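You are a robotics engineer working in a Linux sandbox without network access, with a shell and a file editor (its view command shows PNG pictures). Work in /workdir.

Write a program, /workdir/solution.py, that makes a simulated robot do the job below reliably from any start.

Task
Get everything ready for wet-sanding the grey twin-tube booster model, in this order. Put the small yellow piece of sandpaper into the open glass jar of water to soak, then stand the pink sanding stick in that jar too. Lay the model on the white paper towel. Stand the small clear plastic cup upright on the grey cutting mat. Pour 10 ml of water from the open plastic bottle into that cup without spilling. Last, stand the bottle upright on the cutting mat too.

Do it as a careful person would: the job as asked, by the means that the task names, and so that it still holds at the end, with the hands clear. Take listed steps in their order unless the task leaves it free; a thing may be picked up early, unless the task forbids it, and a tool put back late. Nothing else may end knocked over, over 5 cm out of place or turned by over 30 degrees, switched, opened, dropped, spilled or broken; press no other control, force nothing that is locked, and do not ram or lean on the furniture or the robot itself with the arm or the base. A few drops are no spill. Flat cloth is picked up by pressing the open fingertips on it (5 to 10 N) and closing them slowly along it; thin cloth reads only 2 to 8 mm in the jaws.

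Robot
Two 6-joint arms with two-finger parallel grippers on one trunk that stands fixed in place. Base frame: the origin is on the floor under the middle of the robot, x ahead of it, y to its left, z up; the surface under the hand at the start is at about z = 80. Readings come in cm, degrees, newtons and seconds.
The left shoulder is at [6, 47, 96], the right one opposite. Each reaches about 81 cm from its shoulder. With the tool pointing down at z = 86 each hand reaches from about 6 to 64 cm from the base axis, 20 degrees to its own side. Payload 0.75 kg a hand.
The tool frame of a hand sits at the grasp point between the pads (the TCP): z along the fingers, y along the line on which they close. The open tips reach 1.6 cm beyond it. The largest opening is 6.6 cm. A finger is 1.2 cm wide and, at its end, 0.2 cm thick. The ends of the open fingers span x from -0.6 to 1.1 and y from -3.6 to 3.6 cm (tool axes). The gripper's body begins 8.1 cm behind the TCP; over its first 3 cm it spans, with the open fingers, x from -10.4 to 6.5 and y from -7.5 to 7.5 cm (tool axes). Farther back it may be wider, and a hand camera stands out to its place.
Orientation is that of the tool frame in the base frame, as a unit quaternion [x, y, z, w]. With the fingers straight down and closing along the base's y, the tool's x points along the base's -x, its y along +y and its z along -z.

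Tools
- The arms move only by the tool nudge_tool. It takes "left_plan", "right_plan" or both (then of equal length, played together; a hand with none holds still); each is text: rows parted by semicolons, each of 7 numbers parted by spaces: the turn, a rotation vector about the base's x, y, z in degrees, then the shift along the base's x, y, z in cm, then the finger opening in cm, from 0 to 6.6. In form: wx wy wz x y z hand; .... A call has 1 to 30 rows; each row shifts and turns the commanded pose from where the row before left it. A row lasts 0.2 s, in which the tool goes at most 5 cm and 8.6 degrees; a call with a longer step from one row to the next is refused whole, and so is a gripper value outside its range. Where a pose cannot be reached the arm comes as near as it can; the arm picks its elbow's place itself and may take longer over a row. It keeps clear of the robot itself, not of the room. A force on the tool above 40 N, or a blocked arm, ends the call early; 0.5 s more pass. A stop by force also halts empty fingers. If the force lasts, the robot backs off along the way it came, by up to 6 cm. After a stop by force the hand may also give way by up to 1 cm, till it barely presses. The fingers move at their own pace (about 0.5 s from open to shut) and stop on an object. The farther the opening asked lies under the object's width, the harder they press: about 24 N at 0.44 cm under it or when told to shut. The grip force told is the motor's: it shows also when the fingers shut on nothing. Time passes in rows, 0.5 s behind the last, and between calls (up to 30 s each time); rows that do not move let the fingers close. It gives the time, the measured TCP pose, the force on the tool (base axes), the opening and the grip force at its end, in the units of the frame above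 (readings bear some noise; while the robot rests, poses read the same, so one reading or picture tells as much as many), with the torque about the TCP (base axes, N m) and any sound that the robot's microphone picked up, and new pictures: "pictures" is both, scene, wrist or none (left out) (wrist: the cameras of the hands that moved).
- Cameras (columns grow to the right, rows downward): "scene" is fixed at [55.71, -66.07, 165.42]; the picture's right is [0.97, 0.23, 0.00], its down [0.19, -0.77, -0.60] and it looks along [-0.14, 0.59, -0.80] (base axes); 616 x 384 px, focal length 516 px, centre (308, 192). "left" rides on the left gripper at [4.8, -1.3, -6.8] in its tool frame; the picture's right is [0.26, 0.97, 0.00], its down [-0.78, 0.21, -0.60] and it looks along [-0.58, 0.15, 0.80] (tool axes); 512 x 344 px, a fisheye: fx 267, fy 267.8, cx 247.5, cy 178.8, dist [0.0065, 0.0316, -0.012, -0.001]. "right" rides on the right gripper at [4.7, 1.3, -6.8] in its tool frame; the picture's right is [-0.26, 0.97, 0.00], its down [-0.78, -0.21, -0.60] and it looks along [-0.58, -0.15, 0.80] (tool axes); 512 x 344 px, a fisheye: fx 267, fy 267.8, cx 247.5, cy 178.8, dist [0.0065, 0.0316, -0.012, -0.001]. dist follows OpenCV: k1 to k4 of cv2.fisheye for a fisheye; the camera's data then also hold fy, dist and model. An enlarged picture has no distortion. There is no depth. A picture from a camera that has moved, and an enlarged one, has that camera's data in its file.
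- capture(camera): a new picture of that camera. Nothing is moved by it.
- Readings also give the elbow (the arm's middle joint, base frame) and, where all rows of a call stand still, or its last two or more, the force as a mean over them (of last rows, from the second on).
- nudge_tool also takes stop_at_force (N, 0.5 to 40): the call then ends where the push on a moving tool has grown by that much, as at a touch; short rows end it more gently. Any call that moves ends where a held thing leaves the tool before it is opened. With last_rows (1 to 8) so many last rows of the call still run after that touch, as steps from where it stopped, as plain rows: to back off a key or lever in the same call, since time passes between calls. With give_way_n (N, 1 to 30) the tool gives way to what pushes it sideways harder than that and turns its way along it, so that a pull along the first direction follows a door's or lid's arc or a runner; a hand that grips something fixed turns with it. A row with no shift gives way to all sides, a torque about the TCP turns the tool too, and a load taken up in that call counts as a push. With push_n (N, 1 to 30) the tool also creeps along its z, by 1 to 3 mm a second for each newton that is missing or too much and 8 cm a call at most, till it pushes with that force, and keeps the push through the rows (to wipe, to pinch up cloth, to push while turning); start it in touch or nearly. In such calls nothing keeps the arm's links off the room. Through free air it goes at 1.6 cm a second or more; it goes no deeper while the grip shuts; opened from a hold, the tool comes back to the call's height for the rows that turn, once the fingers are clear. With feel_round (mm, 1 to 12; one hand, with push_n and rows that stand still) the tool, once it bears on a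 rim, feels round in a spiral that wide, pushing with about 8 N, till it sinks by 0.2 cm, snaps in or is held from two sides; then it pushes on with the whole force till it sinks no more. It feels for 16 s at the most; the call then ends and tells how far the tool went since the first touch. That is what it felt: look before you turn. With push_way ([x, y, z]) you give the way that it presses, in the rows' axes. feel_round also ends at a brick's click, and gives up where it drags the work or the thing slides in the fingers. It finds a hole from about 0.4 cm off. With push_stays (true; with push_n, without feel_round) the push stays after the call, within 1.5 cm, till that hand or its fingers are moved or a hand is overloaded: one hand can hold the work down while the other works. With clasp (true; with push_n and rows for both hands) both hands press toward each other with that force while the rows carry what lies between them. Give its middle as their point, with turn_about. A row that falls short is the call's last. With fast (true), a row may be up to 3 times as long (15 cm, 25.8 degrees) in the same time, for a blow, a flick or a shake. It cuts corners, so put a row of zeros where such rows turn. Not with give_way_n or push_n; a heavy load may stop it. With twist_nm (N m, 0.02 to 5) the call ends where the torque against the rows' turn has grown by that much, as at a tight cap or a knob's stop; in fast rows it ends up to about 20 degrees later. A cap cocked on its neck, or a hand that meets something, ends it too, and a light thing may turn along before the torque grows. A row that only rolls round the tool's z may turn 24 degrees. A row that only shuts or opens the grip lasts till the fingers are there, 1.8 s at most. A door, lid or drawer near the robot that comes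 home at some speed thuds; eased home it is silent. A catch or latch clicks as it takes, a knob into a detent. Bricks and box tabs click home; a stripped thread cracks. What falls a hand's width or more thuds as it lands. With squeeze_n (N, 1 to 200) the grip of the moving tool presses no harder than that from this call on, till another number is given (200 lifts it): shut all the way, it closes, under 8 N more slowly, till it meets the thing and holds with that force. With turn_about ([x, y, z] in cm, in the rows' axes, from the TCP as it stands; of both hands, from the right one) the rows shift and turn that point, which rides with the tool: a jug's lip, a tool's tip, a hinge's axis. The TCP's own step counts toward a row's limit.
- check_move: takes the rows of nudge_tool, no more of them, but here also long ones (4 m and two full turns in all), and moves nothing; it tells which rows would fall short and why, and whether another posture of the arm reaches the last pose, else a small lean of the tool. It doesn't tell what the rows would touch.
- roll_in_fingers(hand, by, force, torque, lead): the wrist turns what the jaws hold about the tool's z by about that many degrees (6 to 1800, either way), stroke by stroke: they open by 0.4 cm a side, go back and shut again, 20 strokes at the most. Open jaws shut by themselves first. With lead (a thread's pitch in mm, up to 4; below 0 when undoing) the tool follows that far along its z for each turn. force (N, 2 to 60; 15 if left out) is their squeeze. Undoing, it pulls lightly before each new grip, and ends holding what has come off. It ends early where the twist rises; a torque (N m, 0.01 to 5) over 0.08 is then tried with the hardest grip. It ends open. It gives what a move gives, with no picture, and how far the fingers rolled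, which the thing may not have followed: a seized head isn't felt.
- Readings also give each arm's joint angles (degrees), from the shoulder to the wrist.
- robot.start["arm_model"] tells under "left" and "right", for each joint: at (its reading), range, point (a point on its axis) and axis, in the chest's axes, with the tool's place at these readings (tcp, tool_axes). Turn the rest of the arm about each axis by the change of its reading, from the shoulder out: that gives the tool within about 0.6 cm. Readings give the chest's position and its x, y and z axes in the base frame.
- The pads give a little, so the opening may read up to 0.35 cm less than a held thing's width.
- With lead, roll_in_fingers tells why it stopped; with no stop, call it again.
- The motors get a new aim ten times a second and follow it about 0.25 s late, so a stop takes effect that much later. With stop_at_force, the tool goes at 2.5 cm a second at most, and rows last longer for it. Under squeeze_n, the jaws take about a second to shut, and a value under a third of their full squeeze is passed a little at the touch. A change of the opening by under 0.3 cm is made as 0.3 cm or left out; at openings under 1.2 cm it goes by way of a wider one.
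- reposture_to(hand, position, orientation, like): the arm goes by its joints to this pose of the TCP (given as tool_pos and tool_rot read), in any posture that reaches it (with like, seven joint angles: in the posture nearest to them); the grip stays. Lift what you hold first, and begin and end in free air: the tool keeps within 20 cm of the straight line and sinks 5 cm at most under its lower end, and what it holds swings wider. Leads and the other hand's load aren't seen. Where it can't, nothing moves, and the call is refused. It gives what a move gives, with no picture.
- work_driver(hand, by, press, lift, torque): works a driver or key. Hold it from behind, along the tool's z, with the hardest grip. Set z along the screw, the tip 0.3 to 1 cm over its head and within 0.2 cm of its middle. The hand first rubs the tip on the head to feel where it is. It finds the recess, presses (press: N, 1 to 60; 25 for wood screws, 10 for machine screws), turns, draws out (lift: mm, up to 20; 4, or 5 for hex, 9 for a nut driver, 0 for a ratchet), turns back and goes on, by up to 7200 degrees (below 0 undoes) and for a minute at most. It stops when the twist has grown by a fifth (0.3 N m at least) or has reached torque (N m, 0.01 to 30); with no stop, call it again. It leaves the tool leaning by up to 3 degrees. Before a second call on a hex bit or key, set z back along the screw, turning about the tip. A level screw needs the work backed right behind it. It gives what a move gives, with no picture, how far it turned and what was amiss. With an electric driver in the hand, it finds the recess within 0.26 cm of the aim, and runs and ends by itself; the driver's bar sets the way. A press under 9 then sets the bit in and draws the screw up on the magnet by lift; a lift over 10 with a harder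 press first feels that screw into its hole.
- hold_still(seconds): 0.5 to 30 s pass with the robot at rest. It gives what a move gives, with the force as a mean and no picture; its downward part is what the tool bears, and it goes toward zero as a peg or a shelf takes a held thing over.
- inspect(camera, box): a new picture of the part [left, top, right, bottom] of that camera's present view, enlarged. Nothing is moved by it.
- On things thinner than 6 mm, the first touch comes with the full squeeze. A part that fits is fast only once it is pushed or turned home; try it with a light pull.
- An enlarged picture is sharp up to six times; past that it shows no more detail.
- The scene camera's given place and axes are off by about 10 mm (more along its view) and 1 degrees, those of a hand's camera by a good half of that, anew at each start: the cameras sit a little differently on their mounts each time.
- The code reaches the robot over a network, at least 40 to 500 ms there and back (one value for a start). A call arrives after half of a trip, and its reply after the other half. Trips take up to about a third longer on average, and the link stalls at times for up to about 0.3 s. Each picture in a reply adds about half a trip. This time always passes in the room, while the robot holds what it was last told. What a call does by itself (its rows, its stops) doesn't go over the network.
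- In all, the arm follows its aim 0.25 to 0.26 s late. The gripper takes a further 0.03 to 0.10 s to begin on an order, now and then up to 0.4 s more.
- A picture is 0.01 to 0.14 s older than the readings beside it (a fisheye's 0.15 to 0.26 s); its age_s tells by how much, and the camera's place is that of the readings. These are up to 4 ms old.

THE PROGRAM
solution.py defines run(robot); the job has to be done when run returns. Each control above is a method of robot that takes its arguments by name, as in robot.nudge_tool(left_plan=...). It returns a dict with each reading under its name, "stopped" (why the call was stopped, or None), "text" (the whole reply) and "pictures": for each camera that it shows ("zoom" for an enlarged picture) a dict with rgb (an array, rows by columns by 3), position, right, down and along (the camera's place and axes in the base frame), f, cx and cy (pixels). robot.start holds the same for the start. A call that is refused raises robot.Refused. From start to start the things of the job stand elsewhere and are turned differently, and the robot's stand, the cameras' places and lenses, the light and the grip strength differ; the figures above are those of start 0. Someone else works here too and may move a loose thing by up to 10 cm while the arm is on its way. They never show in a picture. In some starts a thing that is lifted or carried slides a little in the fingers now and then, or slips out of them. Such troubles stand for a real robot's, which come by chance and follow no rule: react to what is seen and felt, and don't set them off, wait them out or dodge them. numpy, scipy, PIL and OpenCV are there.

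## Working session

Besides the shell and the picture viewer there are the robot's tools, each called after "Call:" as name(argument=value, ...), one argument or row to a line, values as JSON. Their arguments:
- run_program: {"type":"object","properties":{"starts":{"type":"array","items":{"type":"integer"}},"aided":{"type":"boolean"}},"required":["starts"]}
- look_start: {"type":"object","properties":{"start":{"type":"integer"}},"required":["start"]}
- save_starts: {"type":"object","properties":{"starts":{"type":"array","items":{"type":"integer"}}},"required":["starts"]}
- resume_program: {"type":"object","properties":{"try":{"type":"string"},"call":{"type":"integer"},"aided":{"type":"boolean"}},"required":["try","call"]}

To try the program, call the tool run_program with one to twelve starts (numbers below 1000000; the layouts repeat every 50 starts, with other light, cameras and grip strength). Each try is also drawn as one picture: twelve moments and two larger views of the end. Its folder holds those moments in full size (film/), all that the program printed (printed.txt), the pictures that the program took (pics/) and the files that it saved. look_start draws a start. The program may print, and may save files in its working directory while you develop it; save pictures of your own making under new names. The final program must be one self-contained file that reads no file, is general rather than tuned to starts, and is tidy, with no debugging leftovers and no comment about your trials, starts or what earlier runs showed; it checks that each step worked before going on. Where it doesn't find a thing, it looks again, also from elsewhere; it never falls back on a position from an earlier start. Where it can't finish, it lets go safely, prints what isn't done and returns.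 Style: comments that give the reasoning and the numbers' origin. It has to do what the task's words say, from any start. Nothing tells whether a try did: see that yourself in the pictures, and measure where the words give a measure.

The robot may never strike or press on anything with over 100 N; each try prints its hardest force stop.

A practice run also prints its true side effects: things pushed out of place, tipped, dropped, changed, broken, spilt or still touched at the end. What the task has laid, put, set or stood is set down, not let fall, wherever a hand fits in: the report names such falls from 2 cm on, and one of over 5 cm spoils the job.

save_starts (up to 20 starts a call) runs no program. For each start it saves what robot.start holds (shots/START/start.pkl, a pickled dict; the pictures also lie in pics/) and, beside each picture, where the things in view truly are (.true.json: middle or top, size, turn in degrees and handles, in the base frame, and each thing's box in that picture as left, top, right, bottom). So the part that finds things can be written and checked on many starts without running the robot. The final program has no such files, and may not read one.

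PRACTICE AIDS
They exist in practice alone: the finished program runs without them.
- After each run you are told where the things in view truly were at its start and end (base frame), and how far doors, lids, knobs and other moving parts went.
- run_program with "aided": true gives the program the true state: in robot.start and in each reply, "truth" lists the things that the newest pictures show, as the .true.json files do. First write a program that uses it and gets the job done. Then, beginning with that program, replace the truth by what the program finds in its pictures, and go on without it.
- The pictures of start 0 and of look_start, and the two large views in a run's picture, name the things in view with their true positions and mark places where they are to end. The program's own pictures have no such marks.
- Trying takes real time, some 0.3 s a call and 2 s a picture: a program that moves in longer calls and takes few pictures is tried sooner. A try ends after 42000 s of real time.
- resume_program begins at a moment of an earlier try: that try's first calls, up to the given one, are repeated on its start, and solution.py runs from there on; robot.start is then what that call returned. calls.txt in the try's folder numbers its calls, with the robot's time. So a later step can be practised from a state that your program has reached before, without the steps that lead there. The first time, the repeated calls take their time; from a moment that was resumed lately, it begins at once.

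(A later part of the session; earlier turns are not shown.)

```bash
cd /workdir; cat src/d_sight.py src/e_things.py
```

```text
# ---------------------------------------------------------------- outlines in pictures

# Mixes of log red, green and blue. Their change across an edge depends neither on the light's colour nor
# on its strength.
LIGHT = np.array([1, 1, 1]) / 3
TINT = np.array([-1, 0.5, 0.5])  # water is blue-green, most of all at its edge
YELLOW = np.array([1, 0, -1])
PINK = np.array([1, -2, 1])


def channel(view, colour, sigma):
    return blur(np.log(view.rgb + 8) @ colour.astype(np.float32), max(sigma, 0.6))


def soften(change):
    return change / np.sqrt(1 + change * change)


@dataclass
class Edge:
    """Points on an outline, their outward normals, and the colour change that counts as clear there.

    A "step" has more of the colour inside than outside, a "faint" one just that much more, a "line" of some
    width more than on both sides, and "any" is a step of either sign. Two weights are for the light bench and
    for the dark mat behind it. With a thickness, the face toward the camera is meant. An edge of a round thing
    is given as it looks from the thing's x.
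    """
    points: np.ndarray
    normals: np.ndarray
    colour: np.ndarray
    style: str = "step"
    weight: tuple = 1.0
    width: float = 0.0
    thickness: float = 0.0
    round: bool = False

    def agreement(self, view, poses, gap):
        """From -1 to 1 for each pose: how well the picture shows this edge, sampled that far (cm) to either side."""
        local = view.pose.inverse() @ poses
        if self.round:
            local = local @ flat_pose(0, 0, 0, azimuth(local.inverse().p))
        sight = local[len(poses.p) // 2].inverse().p - self.points
        points = self.points + np.outer(np.sign(sight[:, 2]), UP) * self.thickness / 2
        across, along = self.normals, np.cross(self.normals, UP)
        if self.style == "line":  # a thin ring looks as wide from the side as from above
            across = unit(np.cross(along, sight))
        across, along = (gap + self.width / 2) * across, 2 * gap * along
        stencil = [-across, across] + {"line": [0 * across], "any": [along - across, along + across]}.get(self.style, [])
        image = channel(view, self.colour, 0.6 * gap * view.focal[0] / np.median(norm(local.place(points[:1]))))
        answers = []
        for some in np.array_split(np.arange(len(poses.p)), 1 + len(poses.p) // 4000):
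            pixels = np.clip(view.project(local[some].place(np.vstack(points + np.array(stencil)))), -9, 9999)
            values = cv2.remap(image, pixels.astype(np.float32), None, cv2.INTER_LINEAR, borderValue=np.nan)
            answers.append(np.nan_to_num(self.answer(*np.split(values, len(stencil), 1))).mean(1))
        return np.concatenate(answers)

    def answer(self, inner, outer, *more):
        step = inner - outer
        if self.style == "faint":
            return step * np.exp((1 - step * step) / 2)
        if self.style == "line":
            return (soften(more[0] - inner) + soften(more[0] - outer)) / 2
        if self.style == "any":  # a true edge changes across and not along; texture does both
            return soften(np.abs(step + more[0] - more[1]) / 2 - np.abs(inner + outer - more[0] - more[1]) / 2)
        return soften(step)


def ring_edge(radius, z, *args, angles=range(0, 360, 12), **options):
    outward = heading(np.array(angles))
    return Edge(radius * outward + np.multiply.outer(z, UP), outward, *args, round=True, **options)


def side_edges(x, y, z, count, *args, **options):
    """The two edges at y and -y, each reaching from -x to x."""
    along, side = combinations(np.linspace(-x, x, count), (-1, 1))
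    return Edge(np.c_[along, side * y, np.full(len(side), z)], np.outer(side, Y), *args, **options)


def end_edges(*args, **options):
    edge = side_edges(*args, **options)
    return replace(edge, points=edge.points[:, [1, 0, 2]], normals=edge.normals[:, [1, 0, 2]])


def box_outline(length, width, z, *args, **options):
    return [side_edges(0.45 * length, width / 2, z, 10, *args, **options),
            end_edges(0.3 * width, length / 2, z, 4, *args, weight=0.6, **options)]


def water_outline(radius, z, **options):
    return [ring_edge(radius, z, TINT / 0.03, **options), ring_edge(radius, z, -LIGHT / 0.08, weight=0.6, **options)]


def evidence(views, outline, poses, gap):
    """How well the views show the outline at each pose. One view gives about 0 by chance and 1 at best.

    They add up as squares, so one clear view counts for more than several vague ones. Of the views from one
    place only the best counts.
    """
    scores, middles = {}, poses.place(outline[0].points.mean(0)[None])[:, 0]
    weights = np.array([np.broadcast_to(edge.weight, 2) for edge in outline])
    for view in views:
        best = scores.setdefault(tuple(view.pose.p.round(1)), np.zeros(len(middles)))
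        shown = view.inside(view.pixel(middles), -40)
        if shown.any():
            parts = [edge.agreement(view, poses[shown], gap) for edge in outline]
            best[shown] = np.maximum(best[shown], ((weights / weights.sum(0)).T @ parts).max(0))
    return np.sqrt(sum((score ** 2 for score in scores.values()), np.zeros(len(middles))))


def fit_outline(views, outline, place, tried, steps, gaps, peaks=1):
    """The numbers for which place(*numbers) fits the outline best, and the evidence there.

    From the best few of the tried numbers it climbs on ever finer grids. The steps are the changes of each
    number that move the outline by about a centimetre.
    """
    tried, steps, found = np.atleast_2d(np.array(tried, float)), np.array(steps, float), []
    pattern = combinations(*[(-2, -1, 0, 1, 2) if step else (0,) for step in steps]).T
    worth = evidence(views, outline, place(*tried.T), gaps[0])
    for _ in range(peaks):
        best = tried[worth.argmax()]
        worth[(np.abs(tried - best) <= 2 * steps).all(1)] = -1
        for gap in gaps:
            for _ in range(3):
                near = best + pattern * steps * 0.6 * gap
                scores = evidence(views, outline, place(*near.T), gap)
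                k = (scores - 1e-4 * norm(pattern)).argmax()
                best = near[k]
                if np.abs(pattern[k]).max() < 2:
                    break
        found.append((best, scores[k]))
    return max(found, key=lambda item: item[1])


# ---------------------------------------------------------------- the things

@dataclass
class Thing:
    """A box, or a round thing with that profile (heights, radii). Its frame is at the middle of its foot."""
    name: str
    size: tuple
    profile: tuple = None
    outline: list = None
    sure: float = 0.45  # the evidence for its outline from which on it counts as seen
    pose: Pose = None

    def at(self, pose):
        return replace(self, pose=pose)

    @property
    def height(self):
        return self.size[2]

    @property
    def middle(self):
        return self.pose.p + self.pose.R[:, 2] * self.height / 2

    @property
    def turning(self):
        """The turn that moves its outline by about a centimetre; 0 if it is round."""
        return 0 if self.profile else np.degrees(2.4 / self.size[0])

    def distance(self, points):
        half = np.array(self.size) / 2
        local = np.abs((points - self.middle) @ self.pose.R)
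        beyond = (np.stack([norm(local[..., :2]), local[..., 2]], -1) - half[1:]) if self.profile else local - half
        return norm(np.maximum(beyond, 0)) + np.minimum(beyond.max(-1), 0)

    @property
    def points(self):
        """Points all over it, in the frame that its pose is given in."""
        length, width, height = self.size
        if self.profile:
            heights = np.linspace(0, height, int(height / 2) + 2)
            local = np.vstack([np.zeros(3)] + [circle(np.interp(z, *self.profile), z, 10) for z in heights])
        else:
            local = box_points([(-length / 2, length / 2), (-width / 2, width / 2), (0, height)])
        return self.pose.place(local)

    def strayed(self, other):
        """How far its farthest point lies from where the other sighting has it."""
        return norm(self.points - other.points).max()


# All sizes were measured on the things themselves. The colour changes that count as clear are about a third
# of those that they show against the bench.
JAR_MOUTH = 2.5     # inner radius
JAR_FLOOR = 0.45    # thickness
JAR_WATER = 3.9
TUBE_RADIUS = 1.5
TUBE_OFFSET = 2.22  # from the model's middle line to either tube's axis
TUBE_HEIGHT = 1.6   # of the axes; one end rests on its wider skirt
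RING = np.array([0, 0, 15.2])  # middle of the blue ring that the cap left on the bottle's neck
LIP = np.array([1.3, 0, 16.3])  # where water leaves a bottle that is tilted toward its x
LABEL_TOP = 9.8
CUP_INSIDE = ((0, 3.8), (1.44, 2.15))  # heights and inner radii
BOTTLE_INSIDE = ((0, 10.5, 14.5, 16.3), (3.0, 3.0, 1.27, 1.27))

PAPER = Thing("sandpaper", (4.8, 3.3, 0.5), None, box_outline(4.8, 3.3, 0.15, YELLOW / 0.35), 0.55)
FOLDED_PAPER = Thing(PAPER.name, (4.8, 1.2, 1.5), None, box_outline(4.8, 1.9, 0.4, YELLOW / 0.35), 0.4)
STICK = Thing("sanding stick", (14.0, 1.9, 0.8), None, box_outline(14.0, 1.9, 0.4, PINK / 0.1, thickness=0.8), 0.5)
# The towel is always a tenth lighter than the bench and a hundredth greener; most other edges are far stronger.
TOWEL = Thing("paper towel", (28.0, 15.5, 0.3), None, box_outline(28.0, 15.5, 0.1, LIGHT / 0.09, "faint")
              + box_outline(28.0, 15.5, 0.1, -PINK / 0.02, "faint"), 0.45)
# Seen somewhat from the side, as it always is, a tube looks a little wider than it is. The gap is in shadow.
MODEL = Thing("model", (22.2, 7.5, 3.3), None, [
    side_edges(9.5, TUBE_OFFSET + 1.04 * TUBE_RADIUS, TUBE_HEIGHT, 10, LIGHT / 0.12, "any"),
    side_edges(9.5, TUBE_OFFSET - 1.04 * TUBE_RADIUS, TUBE_HEIGHT, 10, -LIGHT / 0.25, weight=1.5),
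    end_edges(TUBE_OFFSET, 11.1, TUBE_HEIGHT + 1.4, 2, LIGHT / 0.2, "any", 0.6)], 0.48)
JAR = Thing("jar", (6.0, 6.0, 7.4), ((0, 6.1, 6.6, 7.4), (3.0, 3.0, 2.75, 2.75)),
            water_outline(2.8, JAR_WATER) + [ring_edge(2.62, 7.35, TINT / 0.015, "line", 0.6, 0.3)], 0.5)
# The cup has some water in it already, of which the far edge shows best. Its wall shows as a dark line, inside
# the rim at the sides and under it in front. Against the mat the rim itself is a light line.
CUP_LINE = np.arange(-120, 121, 10)
CUP = Thing("cup", (4.6, 4.6, 3.8), ((0, 3.8), (1.6, 2.3)), water_outline(1.68, 1.27, angles=range(80, 281, 10)) + [
    ring_edge(2.12, np.interp(np.abs(CUP_LINE), (25, 80), (3.15, 3.77)), -LIGHT / 0.12, "line", (1.6, 0.5), 0.2,
              angles=CUP_LINE),
    ring_edge(2.32, 3.8, LIGHT / 0.12, "line", (0, 2.2), 0.12)], 0.45)
BOTTLE = Thing("bottle", (6.2, 6.2, 16.3), ((0, 10.5, 14.5, 16.3), (3.1, 3.1, 1.4, 1.4)),
               [ring_edge(1.5, RING[2], -YELLOW / 0.25, "line", width=0.4)], 0.5)
ARM_BASE = Thing("arm base", (20.0, 20.0, 20.0), ((0, 20), (10, 10)))
STAND = Thing("robot's stand", (60.0, 120.0, 3.4), pose=flat_pose(-10.7, 0, TABLE))  # it is higher than the bench


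def paper_in_water(view, jar):
    """The points in the jar's water at which the picture shows sandpaper, and the share of all its yellow
    that lies there.
    """
    yellow, light = channel(view, YELLOW, 1.5), channel(view, LIGHT, 1.5)
    mask = (yellow > np.median(yellow) + 0.4) & (light < np.median(light) + 0.1) & (light > np.log(FINGER_GREY))
    water = view.silhouette(jar.pose.place(np.vstack([circle(3.0, 0), circle(3.0, JAR_WATER + 0.5)])))
    grid = jar.pose.p + 1.5 * UP + plane_grid(2.8, 2.8, 0.2)
    spots = grid[(view.sample(mask.astype(np.float32), grid) > 0.5) & (jar.distance(grid) < -0.2)]
    return spots, (mask & water).sum() / max(mask.sum(), 1)


# ---------------------------------------------------------------- water levels

def tint_steps(view, inside, outside, sigma):
    """From -1 to 1: how much more like water the picture is at the first points than at the second."""
    tint = channel(view, TINT / 0.03, sigma * view.focal[0] / norm(inside.mean((0, 1)) - view.pose.p))
    shown = view.inside(view.pixel(inside)) & view.inside(view.pixel(outside))
    return soften(view.sample(tint, inside) - view.sample(tint, outside)) * shown


def cup_content(view, cup):
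    """Millilitres in the cup, from the far half of the water's edge, and how clearly that shows."""
    levels = np.arange(0.6, 3.5, 0.02)
    outward = heading(azimuth(cup.pose.p - view.pose.p) + np.arange(-70, 71, 4))
    edge = cup.pose.p + np.interp(levels, *CUP_INSIDE)[:, None, None] * outward + levels[:, None, None] * UP
    score = tint_steps(view, edge - 0.09 * outward, edge + 0.09 * outward, 0.05).mean(1)
    level = levels[score.argmax()]
    bottom, top = np.interp([0, level], *CUP_INSIDE)
    return np.pi * level * (bottom ** 2 + bottom * top + top ** 2) / 3, score.max()


def bottle_interior():
    cells = combinations(*[np.arange(-2.9, 3, 0.2)] * 2, np.arange(0.3, BOTTLE.height, 0.2)).T
    return cells[norm(cells[:, :2]) < np.interp(cells[:, 2], *BOTTLE_INSIDE)] - LIP


BOTTLE_CELLS = bottle_interior()
BRIM_TILTS = np.arange(30, 101)
BRIM_CELLS = np.array([(BOTTLE_CELLS @ spin(1, tilt)[2] < 0).sum() for tilt in BRIM_TILTS])


def tilt_to_brim(view, bottle):
    """Degrees that a tilted bottle lacks before its water reaches the lip, from the waterline in its
    shoulder, and how clearly that line shows.
    """
    tilt, toward = np.degrees(np.arccos(bottle.R[2, 2])), azimuth(bottle.R[:, 2])
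    pose, up = Pose(bottle.p, spin(2, toward) @ spin(1, tilt)), spin(1, tilt)[2]
    # For each depth of the surface under the lip: where it meets the wall, at each angle round the bottle.
    depths, around = np.arange(0.1, 7, 0.04), heading(np.arange(-72, 73, 6))
    along = np.arange(LABEL_TOP + 0.3, RING[2] - 0.8, 0.02)
    wall = around[:, None] * np.interp(along, *BOTTLE_INSIDE)[:, None] + along[:, None] * UP
    index = np.array([np.searchsorted((line - LIP) @ up, -depths) for line in wall]).T
    crossed = (index > 0) & (index < len(along))
    edge = pose.place(wall[np.arange(len(around)), np.minimum(index, len(along) - 1)])
    outward = unit(np.cross(np.gradient(edge, axis=1), UP))
    outward *= np.sign(outward[:, len(around) // 2] @ pose.R[:, 2])[:, None, None]
    score = (tint_steps(view, edge - 0.2 * outward, edge + 0.2 * outward, 0.1) * crossed).sum(1) / (crossed.sum(1) + 5)
    cells = (BOTTLE_CELLS @ up < -depths[score.argmax()]).sum()
    return np.interp(-cells, -BRIM_CELLS, BRIM_TILTS) - tilt, score.max()


def millilitres_per_degree(tilt):
    """How much more leaves a brimming bottle for each further degree."""
    return np.interp(tilt, BRIM_TILTS, -np.convolve(np.gradient(BRIM_CELLS), np.ones(5) / 5, "same")) * 0.2 ** 3
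```

```bash
cd /workdir; cat src/f_bench.py src/g_plan.py
```

```text
# ---------------------------------------------------------------- robot and bench together

# Looks at the mat that between them tell all joint offsets apart (picked for the least variance):
# waist turn from the mat's direction, reach, the fingers' azimuth from the arm's, their lean, roll.
CALIBRATION_LOOKS = [(-12, 48, 40, 20, 100), (12, 58, 40, 40, 100), (12, 58, 0, 40, 60),
                     (12, 38, -40, 40, -100), (0, 58, -40, 40, -150), (-12, 58, 40, 40, -20)]
BENCH, SCENE = "bench", "scene"
CLUTTER = 1.4       # the small tools that lie about are no higher than this
IMPOSSIBLE = -8     # worths below this mark what cannot be done
HIGH = TABLE + 25  # at this tool height the whole hand clears the 16 cm bottle, even uncalibrated


def best_option(comfort, cost):
    """Index and worth of the best option."""
    worth = np.where(comfort > 0, comfort - cost, IMPOSSIBLE - 1)
    return worth.argmax(), worth.max()


class Bench:
    def __init__(self, robot):
        self.robot = robot
        self.left, self.right = self.arms = Arm(robot, "left"), Arm(robot, "right")
        self.scene = View.of(robot.start["pictures"]["scene"])
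        self.things = {}  # by name, where each was last seen or set down
        self.mat = find_mat([View.of(picture) for picture in robot.start["pictures"].values()])

    def other(self, arm):
        return self.right if arm is self.left else self.left

    def parked(self, arm):
        """A posture high up at the arm's own side, out of everything's way."""
        return arm.solve(Pose(np.array([18, 33 * arm.outward, HIGH + 11]), leaning(-56 * arm.outward, 30)))

    # -- calibration

    def calibrate(self):
        """Find the joint offsets, the cameras' true poses and the mat's, from pictures of the mat."""
        for arm in self.arms:
            arm.reposture(arm.solve(self.raised(arm, arm.pose, HIGH + 3)))
            arm.follow([arm.q, self.parked(arm)], pace=1.3)
        looks = []
        for arm in self.arms:
            inward, to_mat = -arm.outward, azimuth(self.mat.p - arm.shoulder)
            for waist, reach, aside, lean, roll in CALIBRATION_LOOKS:
                toward = to_mat + inward * waist
                pose = Pose(at_height(arm.shoulder, HIGH) + reach * heading(toward),
                            leaning(toward + inward * aside, lean, inward * roll))
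                arm.follow([arm.q, arm.solve(pose)], pace=1.3)
                view = arm.picture()
                looks.append([arm, arm.read_q, view, seek_mat(view, self.mat)])
            arm.follow([arm.q, self.parked(arm)], pace=1.3)
        # What the first fit tells helps to make out the mat in the pictures that were left.
        for _ in range(2):
            self.fit_arms([look for look in looks if look[3].good])
            for look in looks:
                if not look[3].good:
                    look[3] = seek_mat(look[0].true_view(look[2], look[1]), self.mat)
        error = self.fit_arms([look for look in looks if look[3].good])
        counts = [sum(look[0] is arm and look[3].good for look in looks) for arm in self.arms]
        print(f"calibrated on {counts[0]} + {counts[1]} pictures, to {error:.2f} px")
        if min(counts) < 4 or error > 1.5:
            raise Trouble("the pictures of the mat were not good enough to calibrate the arms")
        self.fit_scene_camera()

    def fit_arms(self, looks):
        start = np.r_[self.mat.p[:2], MAT_TOP, azimuth(self.mat.R[:, 0])]
        # Spreads as given: a few degrees a joint, half a degree and half a cm at a camera's mount.
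        spread = np.r_[[2.5] * 6, [0.55] * 6, [2.5] * 6, [0.55] * 6, 5, 5, 0.1, 5]

        def misfit(x):
            from_base, parts = flat_pose(*start + x[24:]).inverse(), [x / spread]
            for arm, read_q, view, sight in looks:
                own = x[:12] if arm is self.left else x[12:24]
                parts.append(sight.misfit(from_base @ arm.correction(read_q, own[:6]) @ view.pose
                                          @ small_pose(own[6:])) / 2)
            return np.concatenate(parts)

        fit = least_squares(misfit, np.zeros(28))
        self.left.offsets, self.left.mount, self.right.offsets, self.right.mount = fit.x[:24].reshape(4, 6)
        self.mat = flat_pose(*start + fit.x[24:])
        return 2 * np.sqrt(np.sum(fit.fun[28:] ** 2) / max(len(fit.fun) - 28, 1))

    def fit_scene_camera(self):
        """Its given pose is 1 cm and 1 degree off. If it does not see the mat well, it is done without."""
        picture = self.robot.capture(camera="scene")["pictures"]["scene"]
        rough = seek_mat(View.of(picture), self.mat)
        if not rough.good:
            self.scene = None
            return
        self.scene = replace(self.scene, pose=self.mat @ rough.view.pose)
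        sights = [sight_mat(half, self.mat, (0.3, 0.15)) for side in (-1, 1)
                  for half in self.close_ups(self.mat.p + side * 11 * self.mat.R[:, 1], 15, [SCENE])]
        fit = least_squares(lambda x: np.concatenate([s.misfit(rough.view.pose @ small_pose(x))
                                                      for s in sights + [rough]]), np.zeros(6))
        self.scene = replace(self.scene, pose=self.mat @ rough.view.pose @ small_pose(fit.x))

    # -- pictures

    def close_ups(self, point, radius, cameras):
        """Enlarged pictures of a ball round a point, from those of these cameras that have it in view."""
        views = []
        for camera in cameras:
            whole = self.scene if camera is SCENE else replace(camera.lens, pose=camera.pose @ camera.camera)
            if whole is None or not whole.inside(whole.pixel(point), -15):
                continue
            sight = unit(point - whole.pose.p)
            across = unit(np.cross(whole.pose.R.T[:2], sight))
            pixels, size = whole.pixel(point + radius * np.vstack([across, -across])), whole.rgb.shape[1::-1]
            low, high = np.clip(pixels.min(0), 0, size), np.clip(pixels.max(0), 0, size)
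            if (high - low).min() >= 16:
                reply = self.robot.inspect(camera="scene" if camera is SCENE else camera.side,
                                           box=[int(v) for v in (*low, *high)])
                view = View.of(reply["pictures"]["zoom"])
                views.append(replace(view, pose=whole.pose) if camera is SCENE else camera.true_view(view))
        return views

    def viewpoint(self, arm, points, slant, preference=None, obstacles=None):
        """A posture from which the arm's camera sees these points from above, aimed at the first; or None.

        The line of sight is to lie about that far from the vertical. preference(bearing) gives the cost of each
        azimuth of the camera from there; obstacles are further points to keep clear of.
        """
        way, lean, roll, ahead, distance = combinations(range(0, 360, 15), range(0, 61, 10), range(0, 360, 20),
                                                        (18, 32, 46), (22, 27, 33))
        axes = leaning(way, lean, roll)
        sight = (axes @ spin(1, -ahead))[..., 2]  # the camera looks toward the tool's -x
        poses = Pose(points[0] - distance[:, None] * sight - axes @ arm.camera.p, axes)
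        postures = arm.solve(poses)
        cost = (np.abs(np.degrees(np.arccos(-sight[:, 2])) - slant) / 25 + (distance - 22) / 40
                + 3 * (1 - arm.sees(poses, points)) + np.abs(postures - arm.q).max(1) / 400
                + (preference(azimuth(-sight)) if preference else 0))
        some = np.argsort(np.where(arm.ease(postures) > 3, cost, np.inf))[:1500]
        comfort = self.comfort(arm, [(poses[some], WIDE_OPEN, None, ())])
        if obstacles is not None:
            free = comfort > 0
            gaps = cKDTree(obstacles).query(arm.outline(postures[some[free]]), distance_upper_bound=6)[0].min(1)
            comfort[free] = np.minimum(comfort[free], (gaps - 2.5) / 3)
        k, worth = best_option(comfort, cost[some])
        return postures[some[k]] if worth > IMPOSSIBLE else None

    # -- keeping clear

    def room(self, arm, q, opening, load=None, handled=()):
        """Least distance from the arm and its load (points in the tool frame) to the bench and all on it.

        Fingers and load may touch what is named as handled.
        """
        tool = arm.tool(q)
        front, back = tool.place(finger_points(opening)), arm.body(q)
        if load is not None:
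            front = np.concatenate([front, tool.place(load)], -2)
        both = np.concatenate([front, back], -2)
        gaps = [(back if BENCH in handled else both)[..., 2].min(-1) - TABLE - CLUTTER + 1]
        gaps += [thing.distance(back if name in handled else both).min(-1) for name, thing in self.things.items()]
        gaps += [part.distance(both).min(-1) for part in (STAND, ARM_BASE.at(flat_pose(*arm.shoulder[:2], TABLE)))]
        return np.min(gaps, 0)

    def comfort(self, arm, stages):
        """For stacks of tool poses that are to follow each other: 1 where all have room and reach to spare,
        0 or less where one touches or cannot be reached. A stage is (poses, opening, load, handled).
        """
        postures = [arm.solve(stage[0]) for stage in stages]
        score = np.min([arm.ease(q) for q in postures], 0) / 10
        score[(np.abs(np.diff(postures, axis=0)) > 70).any((0, 2))] = -1  # a joint would have to go right round
        for q, (_, opening, load, handled) in zip(postures, stages):
            for some in np.array_split(np.flatnonzero(score > 0), 1 + len(score) // 500):
                room = self.room(arm, q[some], opening, load, handled)
                score[some] = np.minimum(score[some], (room - 0.2) / 1.8)
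        return np.minimum(score, 1)

    def raised(self, arm, pose, height):
        """The pose lifted to a height, and drawn toward the shoulder as far as the reach asks."""
        if height <= pose.p[2]:
            return pose
        inward = unit(at_height(arm.shoulder - pose.p, 0))
        for draw in range(0, 30, 2):
            lifted = Pose(at_height(pose.p, height) + draw * inward, pose.R)
            if arm.ease(arm.solve(lifted)) > min(2, arm.ease(arm.solve(pose)) - 1):
                break
        return lifted

    def route(self, arm, start, goal, lowest, upright=False):
        """The lowest way up, across and down (as joint angles) that keeps a margin to everything."""
        ends = [arm.tool(start), arm.tool(goal)]
        best, other = (-np.inf, None), cKDTree(self.other(arm).outline(self.other(arm).q))
        for height in np.arange(max(lowest, min(end.p[2] for end in ends)), HIGH + 20, 3):
            up, over = (self.raised(arm, end, height) for end in ends)
            rise, descent = arm.solve(ends[0].toward(up, 1.5)), arm.solve(over.toward(ends[1], 1.5))
            across = arm.solve(up.toward(over, 1.5)) if upright else np.linspace(rise[-1], descent[0], 30)
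            path = np.vstack([rise, across, descent])
            ease = arm.ease(path)
            if ease.min() < min(0, ease[0], ease[-1]) - 3 or np.abs(np.diff(path, axis=0)).max() > 20:
                continue
            # The arm cuts corners by a centimetre or two; near the ends it goes slowly and needs less.
            room = np.minimum(self.room(arm, path, arm.opening, arm.held and arm.held.points),
                              other.query(arm.outline(path), distance_upper_bound=6)[0].min(1) - 1.5)
            gone = np.r_[0, np.cumsum(norm(np.diff(arm.tool(path).p, axis=0)))]
            margin = np.minimum(np.minimum(room[0] + 0.12 * gone, room[-1] + 0.12 * (gone[-1] - gone)) - 0.4, 2.5)
            spare = (room - margin).min()
            if spare >= 0:
                return path
            best = max(best, (spare, path) if room.min() > 0.3 else best, key=lambda item: item[0])
        return best[1]

    def travel(self, arm, goal, lowest=HIGH - 3, upright=False, pace=1.2):
        path = self.route(arm, arm.q, arm.solve(goal) if isinstance(goal, Pose) else goal, lowest, upright)
        if path is None:
            raise Trouble(f"the {arm.side} arm has no free way")
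        arm.follow(path, pace)

    def park(self, arm):
        if np.abs(arm.q - self.parked(arm)).max() > 5:
            self.travel(arm, self.parked(arm), pace=1.4)

    def park_both(self):
        for arm in self.arms:
            self.park(arm)


# ---------------------------------------------------------------- planning

LOOK_BACK = 10.0  # from this far before a grasp the hand camera sees the thing clear of the fingers
LIP_ABOVE = 1.4   # over the cup's rim in pouring; the bottle's ring hangs 0.4 cm lower


def tips_at(point, axes):
    """Tool poses whose lowest fingertip corner (the tips span x from 0 to 0.8) is at the point."""
    corner = np.zeros(axes.shape[:-1]) + [0, 0, TIP]
    corner[..., 0] = np.clip(0.4 - 4 * axes[..., 2, 0], 0, 0.8)
    return Pose(point - (axes @ corner[..., None])[..., 0], axes)


@dataclass
class Grasps:
    """Ways to take a thing: tool poses in its frame, each with a cost, and how the fingers are set."""
    poses: Pose
    cost: np.ndarray
    opening: float
    width: tuple      # what the fingers may read when they hold it
    squeeze: float


def lengthwise_grasps(offsets, height):
    """Across a long thing, that far behind its middle, the fingers leaning toward the other end."""
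    end, offset, lean, roll = combinations((0, 180), offsets, range(0, 41, 5), (0, 180))
    poses = tips_at(-offset[:, None] * heading(end) + height * UP, leaning(end, lean, roll))
    return poses, (40 - lean) / 60 + (max(offsets) - offset) / 8


def paper_grasps():
    # Pinched across its curl it folds lengthwise. Taken by one end, at a lean, it can enter the jar
    # end first: flat, its 5.8 cm diagonal would not pass the 5 cm mouth.
    return Grasps(*lengthwise_grasps([1.4], 0.0), 2.6, (0.06, 0.9), 24)


def stick_grasps():
    # Taken near one end at a lean, so that the hand is above the jar and not level when it stands upright.
    return Grasps(*lengthwise_grasps([2.8, 4.6], 0.12), 3.6, (1.4, 2.15), 12)


def model_grasps():
    # Both tubes are wider than the hand, so one finger goes into the 1.4 cm gap between them;
    # with the tips 0.8 cm below the tubes' axes it is 0.6 cm thick there.
    side, end, lean, roll = combinations((-1, 1), (0, 180), range(0, 51, 10), (0, 180))
    axes = leaning(end, lean, roll)
    grip = np.outer(side, Y) * TUBE_OFFSET + UP * TUBE_HEIGHT
    return Grasps(Pose(grip - axes @ [0.4, 0, TIP - 0.8], axes), lean / 150, 3.85, (2.5, 3.4), 15)


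def cup_grasps():
    # By the rim, so that it hangs level; it weighs 0.2 N with its water and is thin.
    toward, lean, roll = combinations(range(0, 360, 15), range(0, 61, 10), (0, 180))
    axes = leaning(toward, lean, roll)
    return Grasps(Pose(UP * (CUP.height - 0.3) - axes @ [0.35, 0, 0.1], axes), lean / 150, 6.4, (3.3, 4.9), 4)


def bottle_grasps():
    # From the side, low on the label and so near the water's weight, with the camera under the hand.
    toward, lean, height = combinations(range(0, 360, 10), (65, 72, 78, 84), (7.0, 8.2))
    axes = leaning(toward, lean)
    return Grasps(Pose(np.outer(height, UP) - axes @ [0.35, 0, -0.3], axes), (90 - lean) / 150 + (height - 7) / 12,
                  WIDE_OPEN, (4.9, 6.45), 18)


def same_wrist(q, other):
    """Whether the hand can go from one posture to the other with only a turn about the vertical."""
    return (np.abs(q - other)[..., [3, 5]] < 150).all(-1)


def pouring(cup, toward, twist, tilt):
    """The bottle's pose when tilted toward an azimuth, its lip as low over the cup as its foot allows."""
    angle, tilted = np.radians(tilt), spin(2, toward) @ spin(1, tilt)
    foot = BOTTLE.height * np.cos(angle) + (BOTTLE.size[0] / 2 - LIP[0]) * np.sin(angle)
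    height = np.maximum(foot + np.interp(tilt, (50, 70), (2.5, 1.7)), CUP.height + LIP_ABOVE)
    back = np.interp(tilt, (0, 40), (7.0, 0.7))  # the stream leaves the lip forward
    lip = cup.pose.p + np.multiply.outer(height, UP) - np.asarray(back)[..., None] * heading(toward)
    return Pose(lip - tilted @ LIP, tilted @ spin(2, twist))


class Planner:
    """Chooses grasps and goals. A hold is the tool's pose in the frame of the thing that it holds.

    Each goal comes with its worth: about 1 with room and reach to spare, below IMPOSSIBLE if there is none.
    """

    def __init__(self, bench):
        self.bench, self.things = bench, bench.things
        self.paper_spots = np.zeros((0, 3))  # where the paper lies in the jar, from the jar's foot
        self.vacant = []                     # places on the bare bench from which things were taken

    def pick_comfort(self, arm, thing, grasps):
        return self.bench.comfort(arm, [((thing.pose @ grasps.poses).backed(back), grasps.opening, None,
                                         [thing.name, BENCH]) for back in (0, 3, 6, LOOK_BACK)])

    def choose(self, thing, grasps, goal):
        """Worth, arm and hold that are best both for picking up and for goal(arm, hold, posture) afterwards."""
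        options = []
        for arm in self.bench.arms:
            comfort = self.pick_comfort(arm, thing, grasps)
            options += [(comfort[k] - grasps.cost[k], k, arm) for k in np.flatnonzero(comfort > 0)]
        best = (IMPOSSIBLE, None, None)
        for rank, (worth, k, arm) in enumerate(sorted(options, key=lambda option: -option[0])):
            if worth <= best[0] or (rank > 40 and best[1]):
                break
            hold = grasps.poses[k]
            worth = min(worth, goal(arm, hold, arm.solve(thing.pose @ hold))[1] - grasps.cost[k])
            if worth > best[0]:
                best = (worth, arm, hold)
        return best

    def place_comfort(self, arm, kind, hold, goals, opening, wrist, handled=()):
        """Comfort of setting a thing down at goals, brought level from a posture, and of drawing the hand back."""
        poses, handled = goals @ hold, [kind.name, BENCH, *handled]
        load = kind.at(hold.inverse()).points
        return same_wrist(arm.solve(poses), wrist) * self.bench.comfort(arm, [
            (poses, opening, load, handled), (poses.shifted(4 * UP), opening, load, handled),
            (poses.backed(6), opening, None, handled)])

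    def paper_goal(self, arm, hold, _):
        """The paper's pose that takes it deepest into the jar, end first."""
        jar, paper = self.things[JAR.name], FOLDED_PAPER.at(hold.inverse())
        toward, lean = combinations(range(0, 360, 15), range(0, 41, 5))
        # The hand leans the other way from how it took the paper, which steepens that by both leans.
        axes = leaning(toward, lean, 180 if paper.pose.p[0] < 0 else 0)
        hanging = Pose(np.zeros((len(axes), 3)), axes).place(paper.points)
        middle = (hanging.max(1) + hanging.min(1)) / 2 * [1, 1, 0] + hanging.min(1) * UP
        drop = np.full(len(axes), 9.0)
        for height in np.arange(4, 0.2, -0.25):
            poses = Pose(jar.pose.p + (JAR_FLOOR + height) * UP - middle, axes)
            fingers = poses.place(finger_points(1.2)) - jar.pose.p
            clear = np.maximum(JAR_MOUTH - norm(fingers[..., :2]), fingers[..., 2] - JAR.height).min(1) > 0.2
            drop[clear] = height
        poses = Pose(jar.pose.p + np.outer(JAR_FLOOR + drop, UP) - middle, axes)
        comfort = self.bench.comfort(arm, [(poses.shifted(up * UP), 2.5, None, [JAR.name, PAPER.name])
                                           for up in (0, 4, 9)])
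        k, worth = best_option(comfort * (drop < 9), drop / 4 + np.ptp(hanging[..., :2], axis=1).max(1) / 50)
        return poses[k] @ hold.inverse(), worth

    def stick_goal(self, arm, hold, _):
        """The stick's pose leaning in the jar, a little steeper than it comes to rest there (33 degrees)."""
        jar, lower = self.things[JAR.name], -np.sign(hold.p[0])
        toward, lean = combinations(range(0, 360, 10), (-24, 24))
        axes = spin(2, toward) @ spin(1, 90 + lean) @ spin(2, 90 - 90 * lower)
        aside = heading(toward) * np.sign(lean)[:, None]
        foot = jar.pose.p - 1.5 * aside + (JAR_FLOOR + 0.2) * UP
        goals = Pose(foot - axes @ [lower * STICK.size[0] / 2, 0, STICK.height / 2], axes)
        poses = goals @ hold
        comfort = self.bench.comfort(arm, [(stage, 3.6, None, [STICK.name]) for stage in (
            poses, poses.backed(6), poses.shifted(1.5 * aside + 11 * UP))])
        # Its top should stay out of the way of the hands that come for the other things,
        # and its foot is better off beside the paper than on it.
        top = jar.pose.p + 5.5 * aside
        crowding = sum(np.maximum(1 - norm((top - self.things[kind.name].pose.p)[:, :2]) / 18, 0)
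                       for kind in (CUP, BOTTLE, MODEL))
        on_paper = (norm((self.paper_spots + 2 * aside[:, None])[..., :2]) < 1).sum(1) / 80
        k, worth = best_option(comfort, crowding / 2 + on_paper / 2 + (1 + poses.R[:, 2, 2]) / 4)
        return goals[k], worth

    def model_goal(self, arm, hold, wrist):
        end, askew = combinations((0, 180), (-10, 0, 10))
        goals = self.things[TOWEL.name].pose @ flat_pose(0, 0, 0.1, end + askew)
        k, worth = best_option(self.place_comfort(arm, MODEL, hold, goals, 3.9, wrist, [TOWEL.name]),
                               np.abs(askew) / 50)
        return goals[k], worth

    def mat_spots(self):
        """Places for a vessel on the mat, and what each costs: well inside its edges is best."""
        inside = combinations(np.arange(3.3, 16, 1.6), np.arange(4.8, 24, 1.6)).T
        corner = np.sign((self.bench.left.shoulder - self.bench.mat.p) @ self.bench.mat.R)[:2]
        spots = self.bench.mat.place(np.c_[(MAT_HALF - inside) * corner, np.zeros(len(inside))])
        return spots, 0.25 * (inside < (4, 6)).sum(1)

    def vessel_goal(self, kind, spots, costs, arm, hold, wrist):
        """The best of these spots, and the vessel's turn there."""
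        spot, aside = combinations(range(len(spots)), range(-60, 61, 10))
        spots, costs = spots[spot.astype(int)], costs[spot.astype(int)]
        goals = Pose(spots, spin(2, azimuth(spots - arm.shoulder) + aside - azimuth(hold.R[:, 2])))
        k, worth = best_option(self.place_comfort(arm, kind, hold, goals, WIDE_OPEN, wrist), costs)
        return goals[k], worth

    def cup_goal(self):
        """The goal function for the cup. Both arms must reach it there, one to pour and one to watch."""
        spots, costs = self.mat_spots()
        strains = []
        for arm in self.bench.arms:
            # Beyond 66 cm from the shoulder the ways to tilt the bottle run out, beyond 74 cm the views from above.
            far, other_far = (norm((spots - one.shoulder)[:, :2]) for one in (arm, self.bench.other(arm)))
            ways = (self.pick_comfort(arm, self.things[BOTTLE.name], bottle_grasps()) > 0.5).sum()
            strains.append((np.maximum(far - 66, 0) + np.maximum(other_far - 74, 0)) / 4 + far / 100
                           + 0.8 * max(1 - ways / 40, 0))
        costs = costs + np.min(strains, 0)
        best = np.argsort(costs)[:24]
        return partial(self.vessel_goal, CUP, spots[best], costs[best] - costs.min())

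    def bottle_goal(self, arm, hold, wrist):
        spots, costs = self.mat_spots()
        gap = self.things[CUP.name].distance(spots)
        best = np.argsort(np.where(gap > 4.8, norm(spots - arm.shoulder) + gap, np.inf))[:12]
        return self.vessel_goal(BOTTLE, spots[best], costs[best], arm, hold, wrist)

    def relay_goal(self, thing, grasps, goal):
        """The goal function for a vessel that no hand can take to its goal at once: of the places that other
        things have left free, the best one to go on from.
        """
        costs = []
        for spot in self.vacant:
            self.things[thing.name] = thing.at(flat_pose(*spot))
            costs.append(1 - self.choose(self.things[thing.name], grasps, goal)[0])
        self.things[thing.name] = thing
        return partial(self.vessel_goal, thing, np.array(self.vacant), np.array(costs))

    def pour_goal(self, arm, hold, wrist):
        """The way to tilt the bottle, and its twist about its own axis."""
        # Tilted mostly sideways the bottle lies on a finger and cannot swing between the pads,
        # and the hand's roll alone can dose the water.
        toward, aside = combinations(range(0, 360, 10), (-90, -75, -60, -45, 45, 60, 75, 90))
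        twist, load, stages = aside - azimuth(hold.R[:, 2]), BOTTLE.at(hold.inverse()).points, []
        for tilt in (0, 20, 40, 60, 75, 85, 96):
            poses = pouring(self.things[CUP.name], toward, twist, tilt) @ hold
            stages += [(poses, WIDE_OPEN, None, [BOTTLE.name]), (poses, WIDE_OPEN, load, [BOTTLE.name, CUP.name, BENCH])]
        comfort = self.bench.comfort(arm, stages) * same_wrist(arm.solve(stages[0][0]), wrist)
        k, worth = best_option(comfort, (90 - np.abs(aside)) / 150)
        return (toward[k], twist[k]), worth

    def pour_and_stand(self, arm, hold, wrist):
        goal, worth = self.bottle_goal(arm, hold, wrist)
        if worth > IMPOSSIBLE:
            worth = min(worth + 0.3, self.pour_goal(arm, hold, wrist)[1])
        return goal, worth if worth > -0.15 else IMPOSSIBLE - 1  # keep a little spare, as the bottle may slide
```

```bash
cd /workdir; cat src/h_look.py src/i_pour.py
```

```text
# ---------------------------------------------------------------- looking

WORK_AREA = ((21, 76), (-56, 34))  # x and y of the bench within the hands' reach
TILES = list(itertools.product((34, 58), (-40, -17, 6, 24)))  # middles of overlapping close-ups that cover it
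# Where the hands look down for what the scene camera does not show. The second sweep fills the first one's gaps.
SWEEPS = ([(44, 10), (38, -34), (36, -10), (58, -12)], [(30, 18), (56, 14), (28, 2), (28, -22), (48, -22), (56, -40)])
UNSEEN = Thing("things not yet seen", (200, 200, BOTTLE.height), pose=flat_pose(0, 0, TABLE))
DISPLACED = 12.0  # someone may move a thing by 10 cm


def around(thing, reach):
    return [(middle - reach, middle + reach) for middle in thing.pose.p[:2]]


class Lookout:
    """Keeps bench.things in line with what the cameras show."""

    def __init__(self, bench):
        self.bench, self.things = bench, bench.things

    def floor(self, x, y):
        local = (np.stack(np.broadcast_arrays(x, y, MAT_TOP), -1) - self.bench.mat.p) @ self.bench.mat.R
        return np.where((np.abs(local[..., :2]) < MAT_HALF).all(-1), MAT_TOP, TABLE)

    def place(self, x, y, yaw):
        return flat_pose(x, y, self.floor(x, y), yaw)

    def views(self, point, radius):
        """Close-ups from where the cameras are. A hand camera's aim is good to 0.6 degrees, so only near ones count."""
        return self.bench.close_ups(point, radius,
                                    [SCENE] + [arm for arm in self.bench.arms if norm(arm.pose.p - point) < 35])

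    def from_above(self, point, radius, slant=10):
        """A close-up by the nearer hand's camera, which is brought over a point for it; none if it cannot be."""
        arm = min(self.bench.arms, key=lambda arm: norm(point - arm.shoulder))
        self.bench.park(self.bench.other(arm))
        wanted = point + np.vstack([circle(share * radius, 0, 8) for share in (0, 0.35, 0.7)])
        posture = self.bench.viewpoint(arm, wanted, slant)
        if posture is None:
            return []
        arm.opening = WIDE_OPEN
        self.bench.travel(arm, posture)
        arm.rest()
        return self.bench.close_ups(point, radius, [arm])

    def search(self, kind, views, area, ruled_out=()):
        """The thing where these views show it best in an area (x and y ranges), and the evidence for it."""
        gap = 0.7 if kind.size[0] > 20 else 0.5
        yaws = np.arange(-90, 90, 2 * gap * kind.turning) if kind.turning else np.zeros(1)
        yaws += azimuth(kind.pose.R[:, 0]) if kind.pose else 0  # its two ends look alike, so keep them as they were
        tried = combinations(*(np.arange(low, high, 2 * gap if kind.turning else gap) for low, high in area), yaws).T
        for point in ruled_out:
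            tried = tried[norm(tried[:, :2] - point[:2]) > 3]
        # The water in one vessel must not be taken for another's.
        vessels = [thing for name, thing in self.things.items() if thing.profile and name != kind.name]
        best, sure = fit_outline([view.without(vessels) for view in views], kind.outline, self.place, tried,
                                 (1, 1, kind.turning), (gap, 0.25, 0.12), 5)
        return kind.at(self.place(*best)), sure

    def refine(self, thing, views, gaps=(0.25, 0.12)):
        """The same within a centimetre of where it is taken to be."""
        start = (*thing.pose.p[:2], azimuth(thing.pose.R[:, 0]))
        best, sure = fit_outline(views, thing.outline, self.place, start, (1, 1, thing.turning), gaps)
        return thing.at(self.place(*best)), sure

    def track(self, kind, views, caution=0.0):
        """Bring a thing's place up to date; whether these views show it is returned."""
        thing = self.things[kind.name]
        stayed, for_stayed = self.refine(thing, views)
        moved, for_moved = self.search(thing, views, around(thing, DISPLACED))
        note("track", name=kind.name, views=views, thing=thing, stayed=(stayed, for_stayed), moved=(moved, for_moved))
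        if for_moved > max(thing.sure + caution, 1.2 * for_stayed):
            print(f"the {kind.name} is {norm(moved.pose.p - thing.pose.p):.1f} cm from where it was taken to be")
            self.things[kind.name] = moved
            return True
        if for_stayed > 0.85 * thing.sure and not caution:
            self.things[kind.name] = stayed
        return for_stayed > 0.85 * thing.sure

    def glance(self, point, kind=None, arm=None):
        """Look round a point from where the cameras are, for the tall things and for this one.

        The camera of the arm that is to handle it has the last word, as it is nearest and moves with the fingers.
        """
        views = self.views(point, 17)
        for tall in (BOTTLE, JAR):
            if tall.name in self.things and not (kind and kind.name == tall.name):
                self.track(tall, views, caution=0.15)
        seen = kind is not None and self.track(kind, views)
        if kind and arm:
            thing = self.things[kind.name]
            own = self.bench.close_ups(thing.middle, norm(thing.size) / 2 + 1.5, [arm])
            close, for_close = self.refine(thing, own, (0.25, 0.12, 0.07))
            note("own", name=kind.name, views=own, thing=thing, stayed=(close, for_close))
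            if for_close > 0.85 * thing.sure:
                self.things[kind.name] = close
                return True
        return seen

    def discover(self, kind, views, area):
        """Whether a thing is found in these views. The likeliest places get a closer look, unless one is beyond doubt."""
        ruled_out = []
        for _ in range(3):
            found, sure = self.search(kind, views, area, ruled_out)
            note("survey", name=kind.name, views=views, moved=(found, sure))
            if sure < 0.6 * kind.sure:
                break
            if sure < 1.3 * kind.sure:
                closer = self.from_above(found.middle, norm(kind.size) / 2 + 3)
                found, sure = self.search(found, views + closer, around(found, 5))
                note("closer", name=kind.name, views=closer, moved=(found, sure))
            if sure > 1.2 * kind.sure:
                self.things[kind.name] = found
                return True
            ruled_out.append(found.pose.p)
        return False

    def survey(self, kinds):
        """Find things anywhere in reach. Meanwhile the hands stay above the tallest."""
        self.bench.park_both()
        self.things[UNSEEN.name] = UNSEEN
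        views = self.bench.close_ups(at_height(np.mean(WORK_AREA, 1), TABLE), 45, [SCENE])
        for tile in TILES:
            views += self.bench.close_ups(at_height(tile, TABLE + 3), 18, [SCENE])
        try:
            for sweep in ([], *SWEEPS):
                for spot in sweep:
                    views += self.from_above(at_height(spot, TABLE + 3), 17)
                kinds = [kind for kind in kinds if not self.discover(kind, views, WORK_AREA)]
                if not kinds:
                    return
        finally:
            del self.things[UNSEEN.name]
        raise Trouble("not to be seen: " + ", ".join(kind.name for kind in kinds))

    def find(self, kind):
        """Look for a thing from above where it was last, from the side, and failing that everywhere."""
        thing, views = self.things[kind.name], []
        for slant in (10, 35):
            views += self.from_above(thing.middle, 17, slant) + self.bench.close_ups(thing.middle, 17, [SCENE])
            if self.discover(thing, views, around(thing, DISPLACED)):
                return
        self.survey([thing])

    def confirm(self, kind):
        if not self.glance(self.things[kind.name].middle, kind):
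            self.find(kind)

    def gauge(self, arm):
        """See how the held thing sits now: it may slide along its length and swing between the pads."""
        held, tool = arm.held, arm.pose
        length = held.pose.R[:, np.argmax(held.size)]

        def shifted(slide, swing):
            return Pose(np.zeros(3), spin(1, swing)) @ Pose(held.pose.p + np.multiply.outer(slide, length), held.pose.R)

        views = self.views((tool @ held.pose).place(held.outline[0].points).mean(0), 9 if held.profile else 13)
        before = evidence(views, held.outline, tool @ shifted(np.zeros(1), np.zeros(1)), 0.12)[0]
        tried = combinations(np.arange(-4, 4.1, 0.5), np.arange(-30, 31, 3)).T
        best, sure = fit_outline(views, held.outline, lambda *numbers: tool @ shifted(*numbers), tried, (1, 7),
                                 (0.4, 0.25, 0.12), 2)
        note("gauge", name=held.name, views=views, thing=held.at(tool @ held.pose), best=best, before=before,
             moved=(held.at(tool @ shifted(*best)), sure))
        if sure > max(held.sure, 1.15 * before):
            arm.held = held.at(shifted(*best))

    def paper_in_jar(self):
        """Where the paper lies in the jar's water, from the jar's foot; None if no look from above shows it there."""
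        for slant in (0, 20):
            for view in self.from_above(self.things[JAR.name].middle, 7, slant):
                self.track(JAR, [view])
                jar = self.things[JAR.name]
                spots, share = paper_in_water(view, jar)
                note("paper", views=[view], thing=jar, spots=spots, share=share)
                # 25 spots are a square centimetre: about what it shows when it stands on edge.
                if len(spots) > 25 and share > 0.75:
                    return spots - jar.pose.p
        return None

    def stick_in_jar(self):
        """The stick as it leans in the jar, its foot at the wall; None if it is not seen so."""
        def place(toward, lean):
            axes = spin(2, toward) @ spin(1, 90 + lean)
            foot = self.things[JAR.name].pose.p - 2.1 * heading(toward) + (JAR_FLOOR + 0.2) * UP
            return Pose(foot - axes @ [STICK.size[0] / 2, 0, STICK.height / 2], axes)

        for slant in (None, 15, 40):
            middle = self.things[JAR.name].pose.p + 7 * UP
            views = self.views(middle, 11) if slant is None else self.from_above(middle, 11, slant)
            tried = combinations(range(0, 360, 6), range(20, 41, 4)).T
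            best, sure = fit_outline(views, STICK.outline, place, tried, (9, 5), (0.4, 0.25), 2)
            note("stick", views=views, moved=(STICK.at(place(*best)), sure), best=best)
            if sure > 0.4:
                return STICK.at(place(*best))
        return None


# ---------------------------------------------------------------- pouring

DOSE = 10.0       # ml
REST_BELOW = 3.5  # between dips the bottle rests this many degrees short of pouring


class Pour:
    """Doses water from the held bottle in short dips, while the other hand's camera reads the level in the cup.

    A reading comes over a second late, which at 2 to 3 ml a second is too late to stop a running stream by.
    """

    def __init__(self, lookout, planner, arm):
        self.lookout, self.bench, self.things = lookout, lookout.bench, lookout.things
        self.arm, self.watcher = arm, self.bench.other(arm)
        (self.toward, self.twist), worth = planner.pour_goal(arm, arm.hold, arm.q)
        if worth < IMPOSSIBLE:
            raise Trouble("there is no way to tilt the bottle over the cup")
        self.tilt, self.before, self.poured = 0.0, None, 0.0

    @property
    def cup(self):
        return self.things[CUP.name]

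    def postures(self, tilts):
        return self.arm.solve(pouring(self.cup, self.toward, self.twist, tilts) @ self.arm.hold)

    def tilt_to(self, tilt, pace):
        path = self.postures(np.linspace(self.tilt, tilt, int(abs(tilt - self.tilt) / 2) + 2))
        if np.isnan(path).any():
            raise Trouble("the bottle cannot be tilted as planned")
        self.tilt = tilt
        self.arm.follow(path, pace)

    def take_places(self):
        """The camera goes where it sees into the cup past the bottle's neck, and the bottle beside the cup."""
        shoulder = pouring(self.cup, self.toward, self.twist, np.array([70, 85])).place(circle(2.2, 12, 6))
        wanted = np.vstack([self.cup.pose.place(np.vstack([circle(0, 2, 6), circle(2.6, 3.8, 12)])), *shoulder])
        swept = np.vstack([*self.arm.outline(self.postures(np.arange(0, 97, 12))), self.arm.outline(self.arm.q)])
        posture = self.bench.viewpoint(self.watcher, wanted, 25, obstacles=swept, preference=lambda bearing: np.maximum(
            np.abs(wrap(bearing - self.toward)) - 95, 0) / 20)
        if posture is None:
            raise Trouble("the free hand's camera cannot see into the cup")
        self.watcher.opening = WIDE_OPEN
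        self.bench.travel(self.watcher, posture)
        self.bench.travel(self.arm, self.postures(0.0), lowest=0, upright=True, pace=0.7)

    def cup_view(self):
        """A close-up of the cup, which must not have been moved."""
        views = self.bench.close_ups(self.cup.middle, 4.5, [self.watcher])
        seen, sure = self.lookout.refine(self.cup.at(self.cup.pose), views, (0.25, 0.12, 0.07))
        note("cup", views=views, thing=self.cup, stayed=(seen, sure), tilt=self.tilt, time=self.arm.time)
        return views[0], seen, sure

    def measure(self):
        view, seen, sure = self.cup_view()
        content, clear = cup_content(view, self.cup)
        gain, self.poured = content - self.before - self.poured, content - self.before
        note("level", content=content, clear=clear, poured=self.poured)
        return gain

    def look_at_neck(self):
        """Learn from the blue ring where the neck truly is; the tilt at which water will come is returned, or None."""
        bottle = self.arm.load
        views = self.bench.close_ups(bottle.pose.p + 13 * bottle.pose.R[:, 2], 7, [self.watcher])
        if not views:
            return None

        def place(x, y):
            return Pose(bottle.pose.p + np.stack([x, y, 0 * x], -1), np.broadcast_to(bottle.pose.R, x.shape + (3, 3)))

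        best, sure = fit_outline(views, BOTTLE.outline, place, combinations(*[np.arange(-3, 3.1, 0.4)] * 2).T,
                                   (1, 1), (0.3, 0.15))
        if sure > 0.4:
            self.arm.held = bottle.at(self.arm.pose.inverse() @ bottle.pose.shifted([*best, 0]))
        lack, clear = tilt_to_brim(views[0], self.arm.load.pose)
        note("neck", views=views, thing=bottle, moved=(self.arm.load, sure), best=best, lack=lack, clear=clear,
             tilt=self.true_tilt())
        return self.true_tilt() + lack if clear > 0.35 and sure > 0.4 else None

    def true_tilt(self):
        return np.degrees(np.arccos(self.arm.load.pose.R[2, 2]))

    def dip(self, tilt, seconds):
        """Dip the bottle to a tilt and back by the hand's roll alone, which has the least friction of all joints."""
        axis = np.cross(UP, heading(self.toward))
        roll = np.eye(6)[5] * (tilt - self.true_tilt()) / (self.arm.pose.R[:, 2] @ axis)
        self.arm.send(self.arm.aim + np.outer([0.5] + [1] * round(seconds / 0.2) + [0.5, 0, 0], roll))

    def find_onset(self):
        """Tilt the bottle till it is about to pour. Returns the tilt to try first and the step to go on by."""
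        tilt = 45  # even a bottle that is full to its neck holds its water up to here
        while True:
            self.tilt_to(tilt, 0.6)
            onset = self.look_at_neck()
            if onset is None and tilt < 70:
                tilt += 8
            elif onset is None:
                return tilt + REST_BELOW, 2.0
            elif onset - tilt > 7:
                tilt += min(0.75 * (onset - tilt), onset - tilt - 4.5)
            else:
                return onset, 0.7

    def run(self, amount):
        held = self.arm.held
        try:
            view, seen, sure = self.cup_view()
            self.things[CUP.name] = seen
            self.before = cup_content(view, seen)[0]
            peak, stride = self.find_onset()
            self.tilt_to(peak - REST_BELOW, 0.4)
            seconds = 1.0
            while amount - self.poured > 0.6:
                if peak > 100:
                    raise Trouble("no more water comes from the bottle")
                if peak - self.tilt > REST_BELOW + 2.5:
                    self.tilt_to(peak - REST_BELOW, 0.4)
                self.dip(peak, seconds)
                gain = self.measure()
                note("dip", peak=peak, seconds=seconds, gain=gain, poured=self.poured)
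                missing, rate = amount - self.poured, max(gain / seconds, 0.01)
                if self.poured < 0.5:
                    peak += stride
                    continue
                # Each millilitre that has left raises the onset. Half a degree more adds about 1.2 ml a second.
                faster = np.clip((min(missing, 2) - rate) / 2.4, 0, 0.5)
                peak += gain / millilitres_per_degree(peak) + faster
                seconds = np.clip((0.7 if missing > 3 else 0.9) * missing / (rate + 2.4 * faster), 0.2, 2.4)
                seconds = round(seconds / 0.2) * 0.2
        finally:
            self.tilt_to(0, 0.8)
            self.arm.held = held
```

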